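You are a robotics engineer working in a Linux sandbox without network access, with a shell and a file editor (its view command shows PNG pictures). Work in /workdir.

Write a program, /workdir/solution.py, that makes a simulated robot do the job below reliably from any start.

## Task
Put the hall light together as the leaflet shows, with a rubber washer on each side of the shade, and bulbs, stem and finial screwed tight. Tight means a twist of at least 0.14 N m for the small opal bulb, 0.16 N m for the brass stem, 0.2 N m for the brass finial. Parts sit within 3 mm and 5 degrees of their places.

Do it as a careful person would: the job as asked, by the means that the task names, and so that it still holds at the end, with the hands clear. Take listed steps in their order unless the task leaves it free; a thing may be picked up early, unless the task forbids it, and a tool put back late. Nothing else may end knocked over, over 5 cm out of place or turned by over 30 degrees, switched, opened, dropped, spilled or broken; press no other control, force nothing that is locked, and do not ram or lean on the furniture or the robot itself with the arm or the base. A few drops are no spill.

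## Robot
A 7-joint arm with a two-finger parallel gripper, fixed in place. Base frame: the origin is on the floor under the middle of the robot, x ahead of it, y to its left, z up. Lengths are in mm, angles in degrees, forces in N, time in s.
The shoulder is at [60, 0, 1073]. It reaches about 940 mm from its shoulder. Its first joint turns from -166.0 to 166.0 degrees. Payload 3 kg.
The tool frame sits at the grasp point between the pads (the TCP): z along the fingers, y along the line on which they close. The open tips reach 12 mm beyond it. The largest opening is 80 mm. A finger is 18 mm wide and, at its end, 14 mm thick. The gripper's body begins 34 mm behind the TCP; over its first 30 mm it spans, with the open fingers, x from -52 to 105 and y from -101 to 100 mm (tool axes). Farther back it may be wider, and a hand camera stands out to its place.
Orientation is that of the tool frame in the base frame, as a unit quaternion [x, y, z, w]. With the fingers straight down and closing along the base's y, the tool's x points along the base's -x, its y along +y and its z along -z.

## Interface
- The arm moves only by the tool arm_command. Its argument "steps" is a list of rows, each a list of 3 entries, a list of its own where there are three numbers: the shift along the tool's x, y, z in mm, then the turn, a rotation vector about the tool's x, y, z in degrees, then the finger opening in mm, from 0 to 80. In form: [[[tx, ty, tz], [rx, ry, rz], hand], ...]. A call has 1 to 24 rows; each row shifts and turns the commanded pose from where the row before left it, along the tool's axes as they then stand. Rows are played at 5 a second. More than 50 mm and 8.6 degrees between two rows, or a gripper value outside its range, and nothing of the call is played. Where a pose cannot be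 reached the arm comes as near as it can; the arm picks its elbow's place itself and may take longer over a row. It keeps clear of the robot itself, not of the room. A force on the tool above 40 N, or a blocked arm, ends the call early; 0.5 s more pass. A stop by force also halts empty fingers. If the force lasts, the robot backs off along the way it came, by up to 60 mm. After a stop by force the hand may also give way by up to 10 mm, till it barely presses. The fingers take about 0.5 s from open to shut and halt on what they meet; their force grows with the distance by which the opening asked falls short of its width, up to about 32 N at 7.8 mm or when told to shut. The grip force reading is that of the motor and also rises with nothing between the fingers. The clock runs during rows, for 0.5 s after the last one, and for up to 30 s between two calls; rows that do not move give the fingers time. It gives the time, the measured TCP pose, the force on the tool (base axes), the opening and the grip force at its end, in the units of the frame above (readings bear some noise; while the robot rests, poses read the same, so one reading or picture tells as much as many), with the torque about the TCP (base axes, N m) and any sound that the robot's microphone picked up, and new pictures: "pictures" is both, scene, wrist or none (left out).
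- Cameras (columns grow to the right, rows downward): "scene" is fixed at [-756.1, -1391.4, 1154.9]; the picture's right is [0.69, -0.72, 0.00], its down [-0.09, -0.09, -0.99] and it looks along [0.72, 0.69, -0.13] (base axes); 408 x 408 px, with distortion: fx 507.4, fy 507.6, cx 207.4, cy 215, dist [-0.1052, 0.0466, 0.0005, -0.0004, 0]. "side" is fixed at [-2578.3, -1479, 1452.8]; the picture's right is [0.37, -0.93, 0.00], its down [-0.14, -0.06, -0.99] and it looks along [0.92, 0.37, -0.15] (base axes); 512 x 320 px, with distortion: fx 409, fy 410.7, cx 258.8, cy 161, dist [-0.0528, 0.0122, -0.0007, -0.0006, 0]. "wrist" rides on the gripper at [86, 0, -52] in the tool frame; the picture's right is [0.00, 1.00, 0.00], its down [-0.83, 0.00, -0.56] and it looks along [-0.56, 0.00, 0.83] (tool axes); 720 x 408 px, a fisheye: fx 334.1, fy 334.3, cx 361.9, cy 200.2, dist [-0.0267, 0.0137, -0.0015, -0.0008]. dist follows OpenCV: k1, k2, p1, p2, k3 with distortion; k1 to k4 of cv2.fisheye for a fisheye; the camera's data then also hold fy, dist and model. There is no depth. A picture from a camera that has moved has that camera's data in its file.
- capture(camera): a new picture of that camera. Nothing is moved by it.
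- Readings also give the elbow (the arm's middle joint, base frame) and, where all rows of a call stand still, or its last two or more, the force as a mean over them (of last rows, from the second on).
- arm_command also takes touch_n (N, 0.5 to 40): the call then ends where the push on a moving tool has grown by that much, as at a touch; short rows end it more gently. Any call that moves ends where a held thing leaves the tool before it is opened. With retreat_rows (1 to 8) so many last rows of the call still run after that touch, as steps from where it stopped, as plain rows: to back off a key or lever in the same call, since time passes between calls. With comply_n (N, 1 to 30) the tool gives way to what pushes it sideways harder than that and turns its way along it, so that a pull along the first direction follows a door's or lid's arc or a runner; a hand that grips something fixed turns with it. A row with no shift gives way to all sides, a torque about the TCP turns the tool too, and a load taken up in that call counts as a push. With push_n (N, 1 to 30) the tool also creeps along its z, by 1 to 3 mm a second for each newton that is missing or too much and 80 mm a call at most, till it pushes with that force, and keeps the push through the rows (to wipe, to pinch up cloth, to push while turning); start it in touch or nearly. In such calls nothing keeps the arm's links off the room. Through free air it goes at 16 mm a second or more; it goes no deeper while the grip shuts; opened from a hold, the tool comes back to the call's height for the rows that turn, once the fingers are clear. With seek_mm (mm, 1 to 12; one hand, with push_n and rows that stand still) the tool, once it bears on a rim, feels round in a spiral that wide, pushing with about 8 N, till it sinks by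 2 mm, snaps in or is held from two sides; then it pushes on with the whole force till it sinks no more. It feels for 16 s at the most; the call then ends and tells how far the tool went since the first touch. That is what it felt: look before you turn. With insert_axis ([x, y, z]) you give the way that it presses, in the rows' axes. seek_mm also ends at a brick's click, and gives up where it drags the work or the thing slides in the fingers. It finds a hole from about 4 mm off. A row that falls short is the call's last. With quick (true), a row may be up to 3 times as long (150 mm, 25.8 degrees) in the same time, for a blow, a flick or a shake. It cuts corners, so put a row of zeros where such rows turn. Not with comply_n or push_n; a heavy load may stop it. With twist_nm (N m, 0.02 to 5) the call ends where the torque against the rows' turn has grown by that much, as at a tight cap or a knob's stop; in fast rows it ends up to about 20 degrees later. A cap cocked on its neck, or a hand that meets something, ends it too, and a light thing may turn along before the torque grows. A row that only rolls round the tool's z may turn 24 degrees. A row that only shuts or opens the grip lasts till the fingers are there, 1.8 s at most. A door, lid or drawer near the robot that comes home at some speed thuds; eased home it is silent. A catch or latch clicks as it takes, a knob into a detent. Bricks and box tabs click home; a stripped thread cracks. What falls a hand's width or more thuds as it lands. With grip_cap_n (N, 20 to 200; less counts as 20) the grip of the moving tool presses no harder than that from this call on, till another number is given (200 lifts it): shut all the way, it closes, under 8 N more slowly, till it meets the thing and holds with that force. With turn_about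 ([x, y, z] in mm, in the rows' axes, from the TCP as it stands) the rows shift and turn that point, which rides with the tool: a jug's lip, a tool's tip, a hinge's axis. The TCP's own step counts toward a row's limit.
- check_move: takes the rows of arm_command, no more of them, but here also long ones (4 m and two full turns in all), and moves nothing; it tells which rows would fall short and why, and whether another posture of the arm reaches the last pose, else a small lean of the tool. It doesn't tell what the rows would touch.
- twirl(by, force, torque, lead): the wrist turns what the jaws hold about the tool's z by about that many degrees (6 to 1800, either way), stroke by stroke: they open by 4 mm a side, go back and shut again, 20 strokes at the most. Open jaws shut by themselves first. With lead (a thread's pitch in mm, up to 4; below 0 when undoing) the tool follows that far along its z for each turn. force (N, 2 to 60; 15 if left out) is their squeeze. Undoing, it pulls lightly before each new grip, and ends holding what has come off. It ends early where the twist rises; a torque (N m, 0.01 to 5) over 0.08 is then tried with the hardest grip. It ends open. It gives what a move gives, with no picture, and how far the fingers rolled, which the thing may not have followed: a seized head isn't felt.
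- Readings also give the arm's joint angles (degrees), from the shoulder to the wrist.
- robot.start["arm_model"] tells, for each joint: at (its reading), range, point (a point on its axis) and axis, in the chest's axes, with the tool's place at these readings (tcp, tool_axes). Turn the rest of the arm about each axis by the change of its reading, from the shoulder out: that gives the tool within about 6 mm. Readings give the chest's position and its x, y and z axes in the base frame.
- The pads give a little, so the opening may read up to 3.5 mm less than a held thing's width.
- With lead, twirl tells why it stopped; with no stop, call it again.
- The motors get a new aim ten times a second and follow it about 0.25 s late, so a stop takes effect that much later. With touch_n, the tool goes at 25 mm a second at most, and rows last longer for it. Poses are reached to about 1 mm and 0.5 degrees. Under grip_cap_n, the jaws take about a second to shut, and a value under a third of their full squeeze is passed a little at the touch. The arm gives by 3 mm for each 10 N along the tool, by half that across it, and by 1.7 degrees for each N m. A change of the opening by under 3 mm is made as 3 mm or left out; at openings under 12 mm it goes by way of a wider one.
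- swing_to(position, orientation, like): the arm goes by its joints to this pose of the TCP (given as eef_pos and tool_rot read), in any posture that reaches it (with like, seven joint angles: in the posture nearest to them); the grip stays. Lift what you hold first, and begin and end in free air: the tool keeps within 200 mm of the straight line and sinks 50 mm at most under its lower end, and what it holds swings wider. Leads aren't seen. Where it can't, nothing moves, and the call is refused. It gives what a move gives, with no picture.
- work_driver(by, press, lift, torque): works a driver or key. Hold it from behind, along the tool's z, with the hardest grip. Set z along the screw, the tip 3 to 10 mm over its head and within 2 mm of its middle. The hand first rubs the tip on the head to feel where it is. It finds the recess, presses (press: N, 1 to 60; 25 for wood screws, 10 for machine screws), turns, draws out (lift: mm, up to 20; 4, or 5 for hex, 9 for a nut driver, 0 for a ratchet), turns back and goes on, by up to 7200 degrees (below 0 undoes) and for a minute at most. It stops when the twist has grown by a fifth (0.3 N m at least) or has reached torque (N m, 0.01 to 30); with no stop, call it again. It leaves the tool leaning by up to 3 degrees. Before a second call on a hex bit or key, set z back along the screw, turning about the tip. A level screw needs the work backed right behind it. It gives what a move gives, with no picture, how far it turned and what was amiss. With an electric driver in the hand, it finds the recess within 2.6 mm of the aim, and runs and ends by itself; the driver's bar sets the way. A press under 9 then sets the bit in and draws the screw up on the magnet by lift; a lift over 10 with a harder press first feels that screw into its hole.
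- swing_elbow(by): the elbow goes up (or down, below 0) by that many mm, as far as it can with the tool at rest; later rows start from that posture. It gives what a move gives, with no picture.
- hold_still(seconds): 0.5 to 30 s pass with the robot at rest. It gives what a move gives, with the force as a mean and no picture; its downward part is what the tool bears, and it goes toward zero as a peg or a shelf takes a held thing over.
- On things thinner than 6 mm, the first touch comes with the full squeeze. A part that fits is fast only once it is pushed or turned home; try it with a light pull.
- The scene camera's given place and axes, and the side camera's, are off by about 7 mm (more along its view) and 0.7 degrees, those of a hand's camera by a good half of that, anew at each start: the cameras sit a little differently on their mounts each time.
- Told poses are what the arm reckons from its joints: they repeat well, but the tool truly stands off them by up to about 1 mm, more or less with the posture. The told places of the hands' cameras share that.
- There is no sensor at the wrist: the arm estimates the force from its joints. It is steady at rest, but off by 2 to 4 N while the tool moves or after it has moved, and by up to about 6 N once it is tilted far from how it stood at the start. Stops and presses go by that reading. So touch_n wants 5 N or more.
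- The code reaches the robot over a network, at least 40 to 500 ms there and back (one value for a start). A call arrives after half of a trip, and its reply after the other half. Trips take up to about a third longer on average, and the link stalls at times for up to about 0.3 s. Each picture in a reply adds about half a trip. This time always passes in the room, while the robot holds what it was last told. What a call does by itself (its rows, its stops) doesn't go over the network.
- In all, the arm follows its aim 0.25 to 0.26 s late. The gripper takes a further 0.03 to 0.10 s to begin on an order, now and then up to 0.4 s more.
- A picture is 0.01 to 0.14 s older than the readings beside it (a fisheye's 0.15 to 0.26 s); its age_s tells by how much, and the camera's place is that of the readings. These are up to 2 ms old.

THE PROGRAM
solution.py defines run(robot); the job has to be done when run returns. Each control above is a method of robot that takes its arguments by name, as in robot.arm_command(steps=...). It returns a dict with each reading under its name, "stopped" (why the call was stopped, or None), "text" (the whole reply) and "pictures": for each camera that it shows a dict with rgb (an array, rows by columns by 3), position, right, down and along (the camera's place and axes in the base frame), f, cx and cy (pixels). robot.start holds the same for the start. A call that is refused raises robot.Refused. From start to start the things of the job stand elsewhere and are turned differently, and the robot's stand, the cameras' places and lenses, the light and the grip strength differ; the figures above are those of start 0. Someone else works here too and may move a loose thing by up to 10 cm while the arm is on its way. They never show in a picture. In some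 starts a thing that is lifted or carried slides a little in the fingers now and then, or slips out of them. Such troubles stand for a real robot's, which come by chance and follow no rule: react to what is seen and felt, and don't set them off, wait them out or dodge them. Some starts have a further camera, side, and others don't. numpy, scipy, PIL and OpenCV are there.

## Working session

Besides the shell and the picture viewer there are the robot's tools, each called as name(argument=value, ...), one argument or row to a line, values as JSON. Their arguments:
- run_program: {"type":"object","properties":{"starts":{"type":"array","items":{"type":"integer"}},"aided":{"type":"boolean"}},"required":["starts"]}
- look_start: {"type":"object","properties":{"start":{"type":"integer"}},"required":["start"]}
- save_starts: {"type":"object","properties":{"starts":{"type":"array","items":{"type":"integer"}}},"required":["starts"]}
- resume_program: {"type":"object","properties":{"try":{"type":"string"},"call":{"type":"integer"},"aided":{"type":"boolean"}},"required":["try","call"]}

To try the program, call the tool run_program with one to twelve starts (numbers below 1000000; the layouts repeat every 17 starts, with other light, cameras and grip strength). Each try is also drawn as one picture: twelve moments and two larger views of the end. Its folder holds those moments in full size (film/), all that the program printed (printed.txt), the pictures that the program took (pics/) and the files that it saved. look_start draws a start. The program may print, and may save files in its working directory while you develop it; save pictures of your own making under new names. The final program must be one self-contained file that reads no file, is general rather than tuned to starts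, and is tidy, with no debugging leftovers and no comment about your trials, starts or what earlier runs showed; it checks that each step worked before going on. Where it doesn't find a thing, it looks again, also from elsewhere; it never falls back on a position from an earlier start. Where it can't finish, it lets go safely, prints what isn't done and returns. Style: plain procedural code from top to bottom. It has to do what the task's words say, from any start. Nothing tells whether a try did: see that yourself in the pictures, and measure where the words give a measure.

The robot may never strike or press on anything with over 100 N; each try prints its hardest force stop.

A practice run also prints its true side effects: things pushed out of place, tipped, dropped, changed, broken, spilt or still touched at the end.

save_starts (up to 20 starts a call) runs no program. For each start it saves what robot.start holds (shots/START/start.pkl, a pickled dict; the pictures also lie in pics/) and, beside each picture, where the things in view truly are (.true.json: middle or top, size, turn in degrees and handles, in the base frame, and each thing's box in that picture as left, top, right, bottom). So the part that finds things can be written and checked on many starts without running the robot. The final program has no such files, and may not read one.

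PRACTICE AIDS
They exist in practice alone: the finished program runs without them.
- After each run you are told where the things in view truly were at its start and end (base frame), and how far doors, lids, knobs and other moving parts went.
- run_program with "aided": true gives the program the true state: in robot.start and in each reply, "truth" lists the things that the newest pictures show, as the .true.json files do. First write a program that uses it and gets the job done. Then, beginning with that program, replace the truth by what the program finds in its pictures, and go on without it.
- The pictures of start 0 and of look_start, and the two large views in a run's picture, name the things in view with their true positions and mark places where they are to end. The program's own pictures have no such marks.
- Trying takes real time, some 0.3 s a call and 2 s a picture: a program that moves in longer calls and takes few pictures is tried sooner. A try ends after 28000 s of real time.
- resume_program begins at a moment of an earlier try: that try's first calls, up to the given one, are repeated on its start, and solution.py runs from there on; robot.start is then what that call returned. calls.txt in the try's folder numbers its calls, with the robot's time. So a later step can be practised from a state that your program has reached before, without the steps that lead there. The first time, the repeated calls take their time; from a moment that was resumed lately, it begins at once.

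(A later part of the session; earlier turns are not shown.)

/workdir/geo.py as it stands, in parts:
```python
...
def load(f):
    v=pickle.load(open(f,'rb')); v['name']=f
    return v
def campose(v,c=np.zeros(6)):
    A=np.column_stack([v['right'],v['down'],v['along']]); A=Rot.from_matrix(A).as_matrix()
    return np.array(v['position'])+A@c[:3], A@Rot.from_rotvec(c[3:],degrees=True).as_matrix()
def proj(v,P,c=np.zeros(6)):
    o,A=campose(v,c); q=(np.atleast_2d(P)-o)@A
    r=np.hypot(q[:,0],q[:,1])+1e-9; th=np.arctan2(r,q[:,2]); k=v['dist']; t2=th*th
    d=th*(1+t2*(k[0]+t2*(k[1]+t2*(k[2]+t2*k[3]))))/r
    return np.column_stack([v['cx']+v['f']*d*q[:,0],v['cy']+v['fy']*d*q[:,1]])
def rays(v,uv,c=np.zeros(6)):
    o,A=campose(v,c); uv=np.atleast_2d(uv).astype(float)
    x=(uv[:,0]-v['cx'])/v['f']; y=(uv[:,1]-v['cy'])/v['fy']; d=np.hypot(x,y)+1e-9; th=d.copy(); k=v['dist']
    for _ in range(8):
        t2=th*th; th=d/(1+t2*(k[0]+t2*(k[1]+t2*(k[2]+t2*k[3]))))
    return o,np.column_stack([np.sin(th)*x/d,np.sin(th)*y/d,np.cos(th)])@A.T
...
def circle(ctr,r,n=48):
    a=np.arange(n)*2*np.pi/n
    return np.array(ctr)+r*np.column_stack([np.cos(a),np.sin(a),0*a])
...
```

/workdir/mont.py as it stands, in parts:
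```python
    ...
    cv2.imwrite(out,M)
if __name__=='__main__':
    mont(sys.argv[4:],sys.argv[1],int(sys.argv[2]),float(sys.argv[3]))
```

View /workdir/v/a.png

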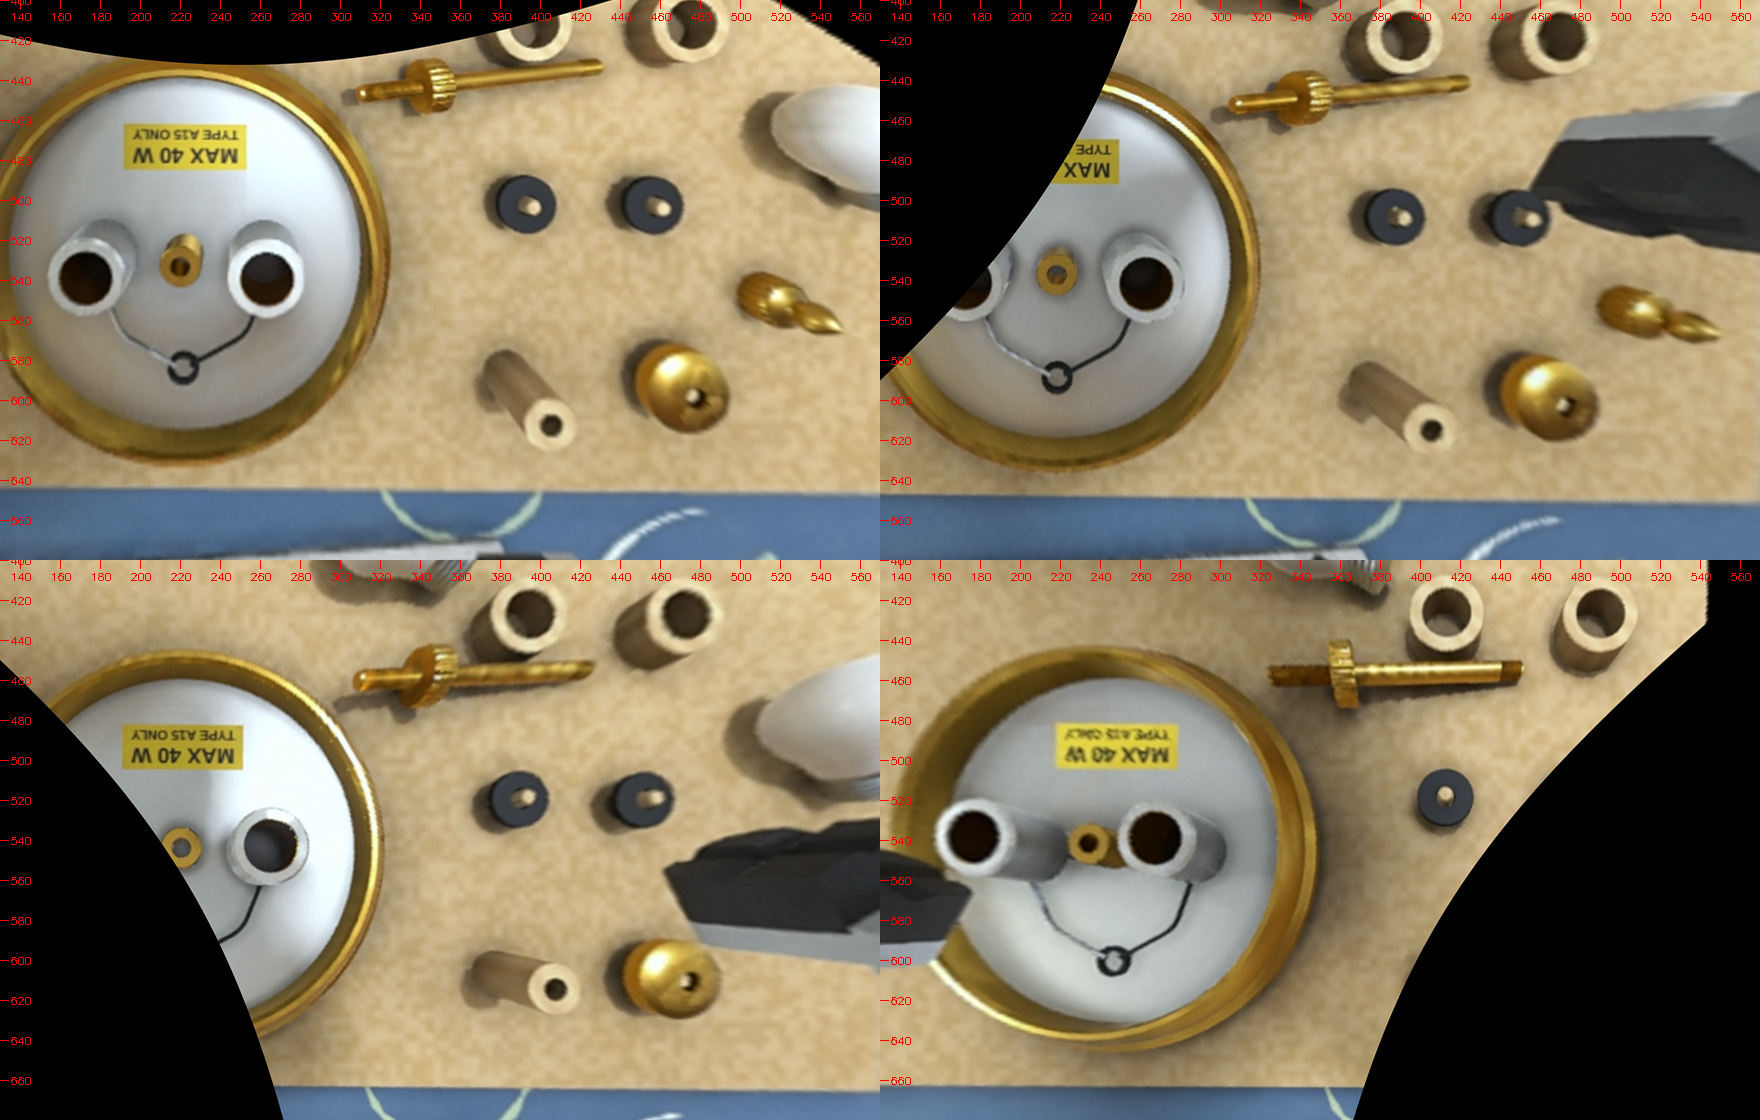

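```bash
cd /workdir; cat > fit0.py <<'E'
from geo import *
import sys
vs=[load(f) for f in sorted(glob.glob('runs/004_start4/c*.pkl'))][:17]
for v in vs:
    v['g']=cv2.GaussianBlur(v['rgb'].astype(np.float32).mean(2),(0,0),0.6)
    m=np.zeros((408,720),np.uint8); cv2.circle(m,(362,200),352,1,-1); m[:3]=0;m[-3:]=0
    cv2.fillPoly(m,[np.array([(185,283),(225,283),(245,305),(240,365),(190,408),(0,408),(0,340),(110,375)]),np.array([(530,283),(485,283),(468,310),(478,365),(525,408),(720,408),(720,340),(605,375)])],0)
    v['m']=m
F={'s0':[540,175,786,13.2,1],'s1':[540,265,786,13.2,1],'boss':[540,220,770,5,1],'r0':[410,410,772,14.5,1],'r1':[410,495,772,14.5,1],'tube':[610,410,787,5.5,1],'w0':[510,410,764,16,1],'w1':[510,480,764,16,1],'label':None}
del F['label']
names=list(F); x=np.concatenate([np.zeros(6)]+[F[n][:4] for n in names])
def samp(img,uv): return cv2.remap(img,uv[...,0].astype(np.float32),uv[...,1].astype(np.float32),cv2.INTER_CUBIC)
for it,W in enumerate([9,7,5,3,2,2]):
    obs=[]
    for vi,v in enumerate(vs):
        for k,n in enumerate(names):
            p=x[6+4*k:10+4*k]; uv=proj(v,circle(p[:3],p[3]),x[:6]); u2=proj(v,circle(p[:3],p[3]+.1),x[:6])
            t=np.roll(uv,1,0)-np.roll(uv,-1,0); nn=np.column_stack([t[:,1],-t[:,0]]); nn/=np.linalg.norm(nn,axis=1)[:,None]; nn*=np.sign(((u2-uv)*nn).sum(1))[:,None]
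            s=np.arange(-W-.5,W+.51,.25); pr=samp(v['g'],uv[:,None]+s[None,:,None]*nn[:,None]); g=pr[:,4:]-pr[:,:-4]; j=g.argmax(1)
            ok=(samp(v['m'].astype(np.float32),uv[:,None])[:,0]>.9)&(g.max(1)>6)&(j>0)&(j<g.shape[1]-1)
            if ok.sum()>20: obs.append((vi,k,ok,(uv+s[j+2][:,None]*nn)[ok],nn[ok]))
    def res(x):
        return np.concatenate([((proj(vs[vi],circle(x[6+4*k:9+4*k],x[9+4*k])[ok],x[:6])-e)*nn).sum(1) for vi,k,ok,e,nn in obs])
    x=least_squares(res,x,loss='cauchy',f_scale=W/4,max_nfev=8).x
    print(it,np.median(np.abs(res(x))),x[:6].round(2))
for k,n in enumerate(names): print(n,x[6+4*k:10+4*k].round(2))
np.save('cal4.npy',x[:6])
# per view shift
for vi,v in enumerate(vs):
    ob=[o for o in obs if o[0]==vi]
    def r2(d): return np.concatenate([((proj(v,circle(x[6+4*k:9+4*k]+d,x[9+4*k])[ok],x[:6])-e)*nn).sum(1) for _,k,ok,e,nn in ob]+[d*.3])
    d=least_squares(r2,np.zeros(3),loss='cauchy',f_scale=.5).x; print(vi,len(ob),d.round(2),np.median(np.abs(r2(d))).round(2))
E
time python3 fit0.py
```

```text
0 1.0892408459720242 [ 0.43  1.15 -0.3  -0.18  0.52 -0.17]
1 0.39743997121359953 [ 1.99  2.35  0.54  0.13  0.13 -0.33]
2 0.30175410696558624 [ 2.04  2.29  0.77  0.15  0.12 -0.33]
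3 0.25625158326367686 [ 2.02  2.23  0.84  0.15  0.13 -0.33]
4 0.2584646500329203 [ 2.02  2.18  0.93  0.15  0.13 -0.33]
5 0.2534952559548106 [ 2.04  2.19  0.93  0.15  0.12 -0.33]
s0 [540.31 175.62 785.96  13.05]
s1 [540.27 265.53 785.97  13.23]
boss [540.23 220.61 774.14   5.09]
r0 [410.48 410.53 767.87  13.6 ]
r1 [410.42 495.57 767.97  13.6 ]
tube [610.27 405.45 787.24   5.44]
w0 [510.49 410.43 762.11  16.53]
w1 [510.34 480.53 762.32  16.61]
0 8 [-0.08  0.03  0.13] 0.19
1 7 [ 0.1  -0.12  0.16] 0.27
2 7 [-0.14 -0.02  0.1 ] 0.3
3 7 [0.03 0.03 0.1 ] 0.21
4 4 [-0.21 -0.11  0.03] 0.18
5 6 [ 0.07 -0.1  -0.7 ] 0.19
6 5 [-0.1   0.08  0.03] 0.28
7 6 [ 0.08 -0.16 -0.04] 0.21
8 7 [-0.07  0.07  0.14] 0.18
9 4 [ 0.07 -0.21  0.  ] 0.32
10 8 [-0.03 -0.12  0.04] 0.17
11 1 [-0.86  1.15  0.29] 0.14
12 2 [ 0.11  0.03 -0.02] 0.23
13 7 [-0.1  -0.03  0.2 ] 0.2
14 7 [ 0.02  0.   -0.02] 0.26
15 6 [-0.34 -0.03 -0.07] 0.21
16 6 [-0.22  0.08  0.12] 0.26
real	0m14.491s
user	0m18.110s
sys	0m0.087s
```

```bash
cd /workdir; python3 - <<'E'
from geo import *
import matplotlib
E
python3 - <<'E'
from geo import *
vs=[load(f) for f in sorted(glob.glob('runs/004_start4/c*.pkl'))]
ims=[]
for i in (0,13,9):
    f=vs[i]['rgb'].astype(np.float32)+4
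    y=np.log((f[...,0]+f[...,1])/2/f[...,2])
    g=np.clip((y+0.8)/2.8*255,0,255).astype(np.uint8)
    ims.append(np.hstack([vs[i]['rgb'][:,:,::-1],cv2.applyColorMap(g,cv2.COLORMAP_TURBO)]))
for s in (5,12):
    im=cv2.imread(f'shots/{s}/pics/000_wrist.png'); f=im[:,:,::-1].astype(np.float32)+4
    y=np.log((f[...,0]+f[...,1])/2/f[...,2]); g=np.clip((y+0.8)/2.8*255,0,255).astype(np.uint8)
    ims.append(np.hstack([im,cv2.applyColorMap(g,cv2.COLORMAP_TURBO)]))
cv2.imwrite('v/a.png',np.vstack(ims))
E
```

```text
Traceback (most recent call last):
  File "<stdin>", line 2, in <module>
ModuleNotFoundError: No module named 'matplotlib'
```

View /workdir/v/a.png

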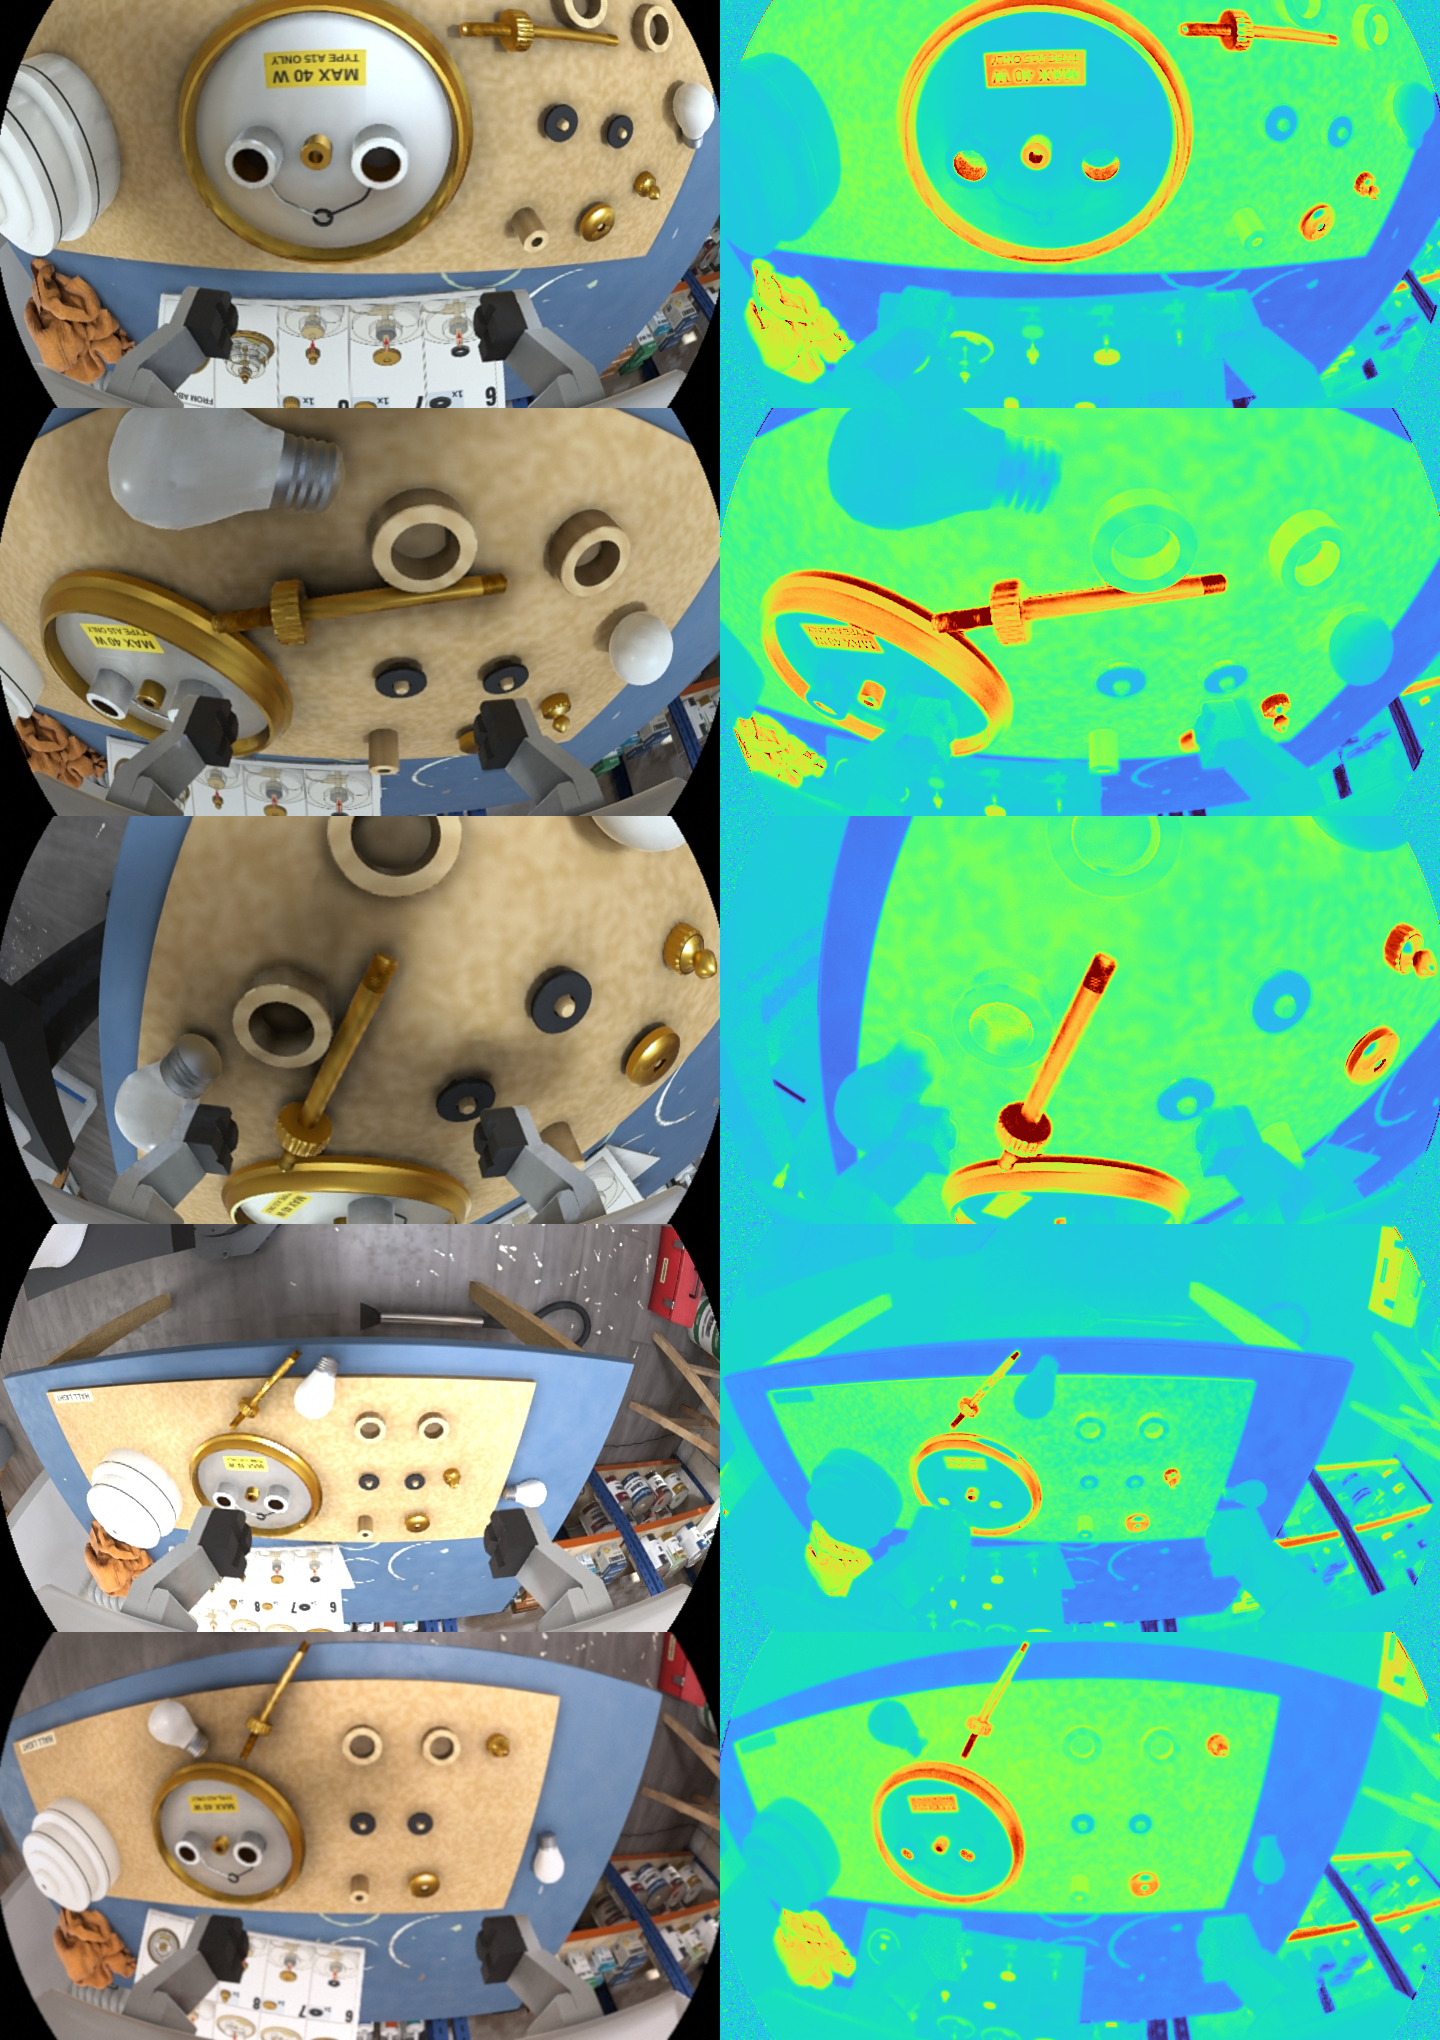

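```bash
cd /workdir; cat > fit1.py <<'E'
from geo import *
c=np.load('cal4.npy')
vs=[load(f) for f in sorted(glob.glob('runs/004_start4/c*.pkl'))]+[load(f'runs/003_start4/{n}.pkl') for n in ('parts0','parts1','parts2','shade0','shade1','pan0','pan1')]
def unit(v): v=np.array(v,float); return v/np.linalg.norm(v)
def side(v,foot,axis,h0,h1,w,s=0.15):
    o,A=campose(v,c); axis=unit(axis); e=unit(np.cross(axis,foot+axis*(h0+h1)/2-o))
    H,Wd=np.meshgrid(np.arange(h0,h1,s),np.arange(-w,w,s))
    uv=proj(v,foot+H.reshape(-1,1)*axis+Wd.reshape(-1,1)*e,c).astype(np.float32).reshape(H.shape+(2,))
    im=cv2.remap(v['rgb'],uv[...,0],uv[...,1],cv2.INTER_CUBIC).copy()
    for h in range(int(np.ceil(h0/5))*5,int(h1),5):
        x=int((h-h0)/s); cv2.line(im,(x,0),(x,6 if h%10 else 12),(255,0,0))
        if h%10==0: cv2.putText(im,str(h),(x-8,24),0,0.4,(255,0,0))
    for r in range(-int(w/5)*5,int(w),5):
        y=int((r+w)/s); cv2.line(im,(0,y),(8,y),(255,0,0)); cv2.putText(im,str(r),(10,y+4),0,0.35,(255,0,0))
    return im
def tri(pairs):
    M=np.zeros((3,3));b=np.zeros(3)
    for i,uv in pairs:
        o,d=rays(vs[i],uv,c); Q=np.eye(3)-np.outer(d[0],d[0]); M+=Q;b+=Q@o
    return np.linalg.solve(M,b)
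if __name__=='__main__':
    k=1803/1944*1.35
    P=lambda x,y,col,row:((x-col*901.5)/k,(y-row*511)/k)
    a=tri([(9,P(484,180,0,0)),(13,P(1534,730,1,1)),(15,P(709,1294,0,2))]); b=tri([(13,P(1170,778,1,1)),(16,P(1622,1117,1,2)),(15,P(448,1393,0,2))])
    print(a,b,np.linalg.norm(a-b))
    h=tri([(13,P(1112,580,1,1)),(15,P(402,1270,0,2)),(9,P(197,365,0,0))]); t=tri([(13,P(1332,597,1,1)),(15,P(554,1262,0,2))]); print(h,t,np.linalg.norm(h-t))
    ax=unit(h-t)
    ims=[side(vs[i],a,b-a,-10,150,22,0.16) for i in (13,21)]+[side(vs[i],h-56.5*ax,ax,-10,90,28,0.16) for i in (15,)]
    ims[2]=np.hstack([ims[2],side(vs[12],np.array([564,551,752.]),[0,0,1],-15,45,28,0.16)])
    w=min(i.shape[1] for i in ims)
    cv2.imwrite('v/a.png',np.vstack([i[:,:w] for i in ims])[:,:,::-1])
E
python3 fit1.py
```

```text
[432.85284158 454.42655215 758.26132086] [448.71580109 315.59861414 770.27650871] 140.24690583315862
[366.16704056 323.15430514 773.71327233] [378.55970934 378.82809026 771.87289538] 57.06606326257443
```

View /workdir/v/a.png

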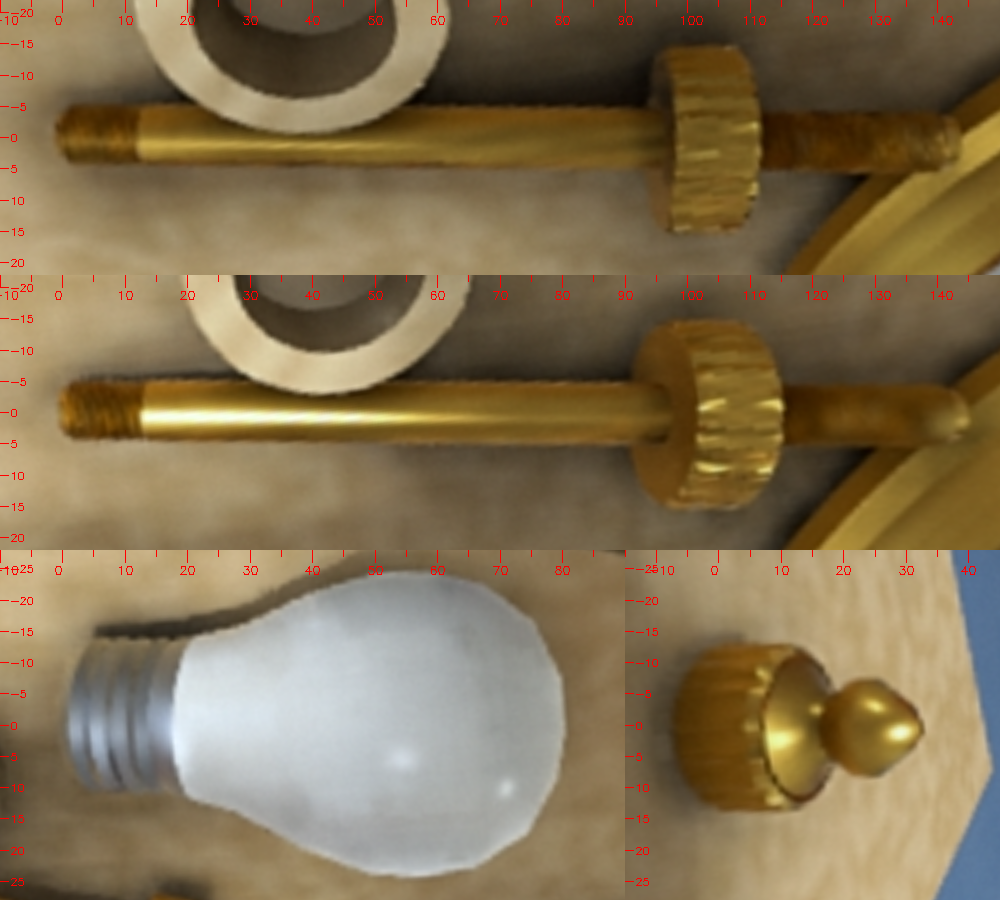

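save_starts(
  starts=[17,18,19,20,21,22,23,24,25,26,27,28,29,30,31,32,33,34,35,36],
)

```text
shots/17: start.pkl, pics/000_scene.true.json, pics/000_wrist.true.json, pics/000_side.true.json
shots/18: start.pkl, pics/000_scene.true.json, pics/000_wrist.true.json, pics/000_side.true.json
shots/19: start.pkl, pics/000_scene.true.json, pics/000_wrist.true.json, pics/000_side.true.json
shots/20: start.pkl, pics/000_scene.true.json, pics/000_wrist.true.json, pics/000_side.true.json
shots/21: start.pkl, pics/000_scene.true.json, pics/000_wrist.true.json, pics/000_side.true.json
shots/22: start.pkl, pics/000_scene.true.json, pics/000_wrist.true.json, pics/000_side.true.json
shots/23: start.pkl, pics/000_scene.true.json, pics/000_wrist.true.json, pics/000_side.true.json
shots/24: start.pkl, pics/000_scene.true.json, pics/000_wrist.true.json, pics/000_side.true.json
shots/25: start.pkl, pics/000_scene.true.json, pics/000_wrist.true.json, pics/000_side.true.json
shots/26: start.pkl, pics/000_scene.true.json, pics/000_wrist.true.json, pics/000_side.true.json
shots/27: start.pkl, pics/000_scene.true.json, pics/000_wrist.true.json, pics/000_side.true.json
shots/28: start.pkl, pics/000_scene.true.json, pics/000_wrist.true.json, pics/000_side.true.json
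shots/29: start.pkl, pics/000_scene.true.json, pics/000_wrist.true.json, pics/000_side.true.json
shots/30: start.pkl, pics/000_scene.true.json, pics/000_wrist.true.json, pics/000_side.true.json
shots/31: start.pkl, pics/000_scene.true.json, pics/000_wrist.true.json, pics/000_side.true.json
shots/32: start.pkl, pics/000_scene.true.json, pics/000_wrist.true.json, pics/000_side.true.json
shots/33: start.pkl, pics/000_scene.true.json, pics/000_wrist.true.json, pics/000_side.true.json
shots/34: start.pkl, pics/000_scene.true.json, pics/000_wrist.true.json, pics/000_side.true.json
shots/35: start.pkl, pics/000_scene.true.json, pics/000_wrist.true.json, pics/000_side.true.json
shots/36: start.pkl, pics/000_scene.true.json, pics/000_wrist.true.json, pics/000_side.true.json
```

```bash
cd /workdir; cat > truth.py <<'E'
import json,pickle,numpy as np
def things(s):
    t={}
    for c in ('scene','wrist','side'):
        try:
            for th in json.load(open(f'/workdir/shots/{s}/pics/000_{c}.true.json'))['things']: t[(th['name'],tuple(th['centre']))]=th
        except FileNotFoundError: pass
    return list(t.values())
def pan(s):
    d=[t for t in things(s) if 'trim' in t['name']][0]; a=np.radians(d['yaw']+90)
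    R=np.array([[np.cos(a),-np.sin(a),0],[np.sin(a),np.cos(a),0],[0,0,1]])
    p=np.array(d['centre'])-R@[70,275,0]; p[2]=752
    return p,R
E
python3 - <<'E'
from geo import *
from truth import *
for s in range(37):
    d=pickle.load(open(f'shots/{s}/start.pkl','rb')); v=d['pictures']['wrist']; p,R=pan(s)
    f=v['rgb'].astype(np.float32)+4; y=np.log((f[...,0]+f[...,1])/2/f[...,2]); g=np.log(f[...,0]/f[...,1])
    def at(P):
        uv=proj(v,p+np.array(P)@R.T).round().astype(int); ok=(uv[:,0]>0)&(uv[:,0]<720)&(uv[:,1]>0)&(uv[:,1]<408); uv=uv[ok]
        if not len(uv): return 'none'
        return '%5.2f %5.2f %3d'%(np.median(y[uv[:,1],uv[:,0]]),np.median(g[uv[:,1],uv[:,0]]),np.median(f[uv[:,1],uv[:,0]].mean(1)))
    print(s,p[:2],'|',at(circle([-30,0,5],35)),'|',at(circle([-80,200,0],70)),'|',at([[-215,b,-12] for b in range(-200,400,20)]),'|',at(circle([0,0,14],106)),'|', v['f'],v['rgb'].shape,list(d['pictures'])[2:], [t['centre'] for t in things(s) if 'stem' in t['name']])
E
```

```text
0 [ 573.04816049 -190.95689014] |  0.09  0.06 166 |  0.38  0.19 193 | -0.31 -0.18 131 |  1.05  0.32 110 | 334.1 (408, 720, 3) ['side'] [[755.0, -137.0, 764.0]]
1 [590. 220.] |  0.11  0.07 158 |  0.41  0.19 182 | -0.27 -0.17 129 |  1.24  0.37  96 | 334.1 (408, 720, 3) ['side'] [[400.0, 385.0, 758.0]]
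2 [690. 270.] |  0.26  0.06 193 |  0.41  0.18 195 | -0.25 -0.17 158 |  1.20  0.35 108 | 334.1 (408, 720, 3) ['side'] [[590.0, 457.0, 764.0]]
3 [590. 220.] |  0.17  0.06 166 |  0.39  0.17 176 | -0.30 -0.18 131 |  1.13  0.31 103 | 334.1 (408, 720, 3) ['side'] [[644.0, 372.0, 764.0]]
4 [540. 220.] | -0.01 -0.03 170 |  0.34  0.12 154 | -0.34 -0.25 143 |  1.17  0.29  84 | 334.1 (408, 720, 3) ['side'] [[441.0, 384.0, 764.0]]
5 [540. 270.] |  0.04  0.02 195 |  0.31  0.07 224 | -0.31 -0.20 148 |  0.72  0.22 151 | 334.1 (408, 720, 3) ['side'] [[353.0, 322.0, 761.0]]
6 [640. 220.] |  0.09  0.06 157 |  0.43  0.19 182 | -0.26 -0.17 123 |  0.61  0.26 119 | 334.1 (408, 720, 3) ['side'] [[542.0, 424.0, 764.0]]
7 [402.95689014 431.04816049] |  0.08  0.06 172 |  0.43  0.18 146 | -0.27 -0.18 134 |  0.82  0.25 137 | 334.1 (408, 720, 3) ['side'] [[308.0, 556.0, 767.0]]
8 [540. 370.] |  0.10  0.02 220 |  0.25  0.04 223 | -0.33 -0.23 182 |  0.97  0.25 130 | 334.1 (408, 720, 3) ['side'] [[575.0, 572.0, 764.0]]
9 [640. 320.] |  0.12  0.07 179 |  0.43  0.19 174 | -0.25 -0.17 150 |  1.19  0.35 106 | 334.1 (408, 720, 3) ['side'] [[555.0, 515.0, 764.0]]
10 [540. 320.] |  0.13  0.07  69 |  0.28  0.07 209 | -0.30 -0.21 172 |  0.86  0.22 114 | 334.1 (408, 720, 3) ['side'] [[371.0, 355.0, 763.0]]
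11 [640. 320.] |  0.10  0.04 213 |  0.34  0.11 219 | -0.27 -0.16 177 |  1.08  0.33 114 | 334.1 (408, 720, 3) ['side'] [[694.0, 478.0, 764.0]]
12 [540. 220.] |  0.24  0.12 132 |  0.43  0.21 167 | -0.26 -0.15 130 |  1.07  0.34 100 | 334.1 (408, 720, 3) ['side'] [[357.0, 317.0, 761.0]]
13 [640. 270.] |  0.06  0.05 201 |  0.40  0.19 191 | -0.26 -0.15 166 |  1.13  0.37 114 | 334.1 (408, 720, 3) ['side'] [[688.0, 477.0, 764.0]]
14 [ 537.04816049 -225.95689014] |  0.10  0.00 224 |  0.35  0.14 213 | -0.29 -0.20 182 |  0.87  0.29 135 | 334.1 (408, 720, 3) ['side'] [[459.0, -36.0, 758.0]]
15 [540. 320.] |  0.06  0.01 156 |  0.38  0.15 154 | -0.31 -0.21 124 |  1.10  0.30  81 | 334.1 (408, 720, 3) ['side'] [[336.0, 504.0, 756.0]]
16 [540. 270.] |  0.12  0.07 156 |  0.34  0.12 216 | -0.28 -0.17 170 |  0.71  0.25 150 | 334.1 (408, 720, 3) ['side'] [[439.0, 452.0, 764.0]]
17 [ 573.04816049 -190.95689014] |  0.11  0.05 184 |  0.37  0.14 208 | -0.29 -0.20 162 |  0.70  0.22 148 | 334.1 (408, 720, 3) ['side'] [[755.0, -138.0, 764.0]]
18 [590. 220.] |  0.06  0.02 192 |  0.38  0.15 162 | -0.22  0.00  45 |  0.92  0.25 106 | 334.1 (408, 720, 3) ['side'] [[400.0, 385.0, 758.0]]
19 [690. 270.] |  0.21  0.10 157 |  0.39  0.18 188 | -0.26 -0.15 143 |  0.87  0.30 112 | 334.1 (408, 720, 3) ['side'] [[590.0, 457.0, 764.0]]
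20 [590. 220.] |  0.16  0.08  69 |  0.33  0.10 210 | -0.27 -0.18 150 |  0.81  0.25 129 | 334.1 (408, 720, 3) ['side'] [[644.0, 372.0, 764.0]]
21 [540. 220.] |  0.00 -0.02 190 |  0.36  0.13 178 | -0.32 -0.23 153 |  1.06  0.28 102 | 334.1 (408, 720, 3) ['side'] [[441.0, 384.0, 764.0]]
22 [540. 270.] |  0.13  0.10 183 |  0.46  0.24 191 | -0.20 -0.11 147 |  1.25  0.42 109 | 334.1 (408, 720, 3) ['side'] [[353.0, 322.0, 761.0]]
23 [640. 220.] |  0.17  0.10 206 |  0.42  0.19 206 | -0.19 -0.10 164 |  1.20  0.38 122 | 334.1 (408, 720, 3) ['side'] [[542.0, 424.0, 764.0]]
24 [402.95689014 431.04816049] |  0.11  0.06 166 |  0.40  0.19 181 | -0.29 -0.18 132 |  1.06  0.31 109 | 334.1 (408, 720, 3) ['side'] [[308.0, 556.0, 767.0]]
25 [540. 370.] |  0.06  0.03 212 |  0.31  0.09 223 | -0.30 -0.20 182 |  1.06  0.29 134 | 334.1 (408, 720, 3) ['side'] [[575.0, 572.0, 764.0]]
26 [640. 320.] |  0.04  0.02 189 |  0.37  0.16 168 | -0.31 -0.20 139 |  1.04  0.30  89 | 334.1 (408, 720, 3) ['side'] [[555.0, 515.0, 764.0]]
27 [540. 320.] |  0.10  0.07 196 |  0.44  0.22 174 | -0.26 -0.16 149 |  1.14  0.36  95 | 334.1 (408, 720, 3) ['side'] [[371.0, 355.0, 763.0]]
28 [640. 320.] |  0.21  0.05 217 |  0.26  0.00 237 | -0.28 -0.18 196 |  1.05  0.29 132 | 334.1 (408, 720, 3) ['side'] [[694.0, 478.0, 764.0]]
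29 [540. 220.] |  0.11  0.07 151 |  0.39  0.17 170 | -0.29 -0.18 120 |  1.12  0.32  89 | 334.1 (408, 720, 3) ['side'] [[357.0, 317.0, 761.0]]
30 [640. 270.] |  0.19  0.04 204 |  0.35  0.13 211 | -0.29 -0.20 161 |  1.07  0.29 114 | 334.1 (408, 720, 3) ['side'] [[688.0, 477.0, 764.0]]
31 [ 537.04816049 -225.95689014] | -0.01  0.00 191 |  0.31  0.14 174 | -0.33 -0.20 149 |  1.09  0.30  95 | 334.1 (408, 720, 3) ['side'] [[459.0, -36.0, 758.0]]
32 [540. 320.] |  0.10  0.08 188 |  0.42  0.20 194 | -0.22 -0.13 141 |  0.91  0.33 125 | 334.1 (408, 720, 3) ['side'] [[336.0, 504.0, 756.0]]
33 [540. 270.] |  0.07  0.01 202 |  0.37  0.15 180 | -0.30 -0.21 156 |  0.92  0.24 111 | 334.1 (408, 720, 3) ['side'] [[439.0, 452.0, 764.0]]
34 [ 573.04816049 -190.95689014] |  0.03 -0.01 220 |  0.34  0.13 197 | -0.32 -0.20 158 |  1.01  0.27 117 | 334.1 (408, 720, 3) ['side'] [[755.0, -137.0, 764.0]]
35 [590. 220.] |  0.16  0.02 170 |  0.37  0.14 200 | -0.29 -0.21 133 |  1.03  0.27 108 | 334.1 (408, 720, 3) ['side'] [[400.0, 385.0, 758.0]]
36 [690. 270.] |  0.09  0.05 190 |  0.35  0.15 199 | -0.30 -0.19 160 |  1.13  0.31 113 | 334.1 (408, 720, 3) ['side'] [[590.0, 457.0, 764.0]]
```

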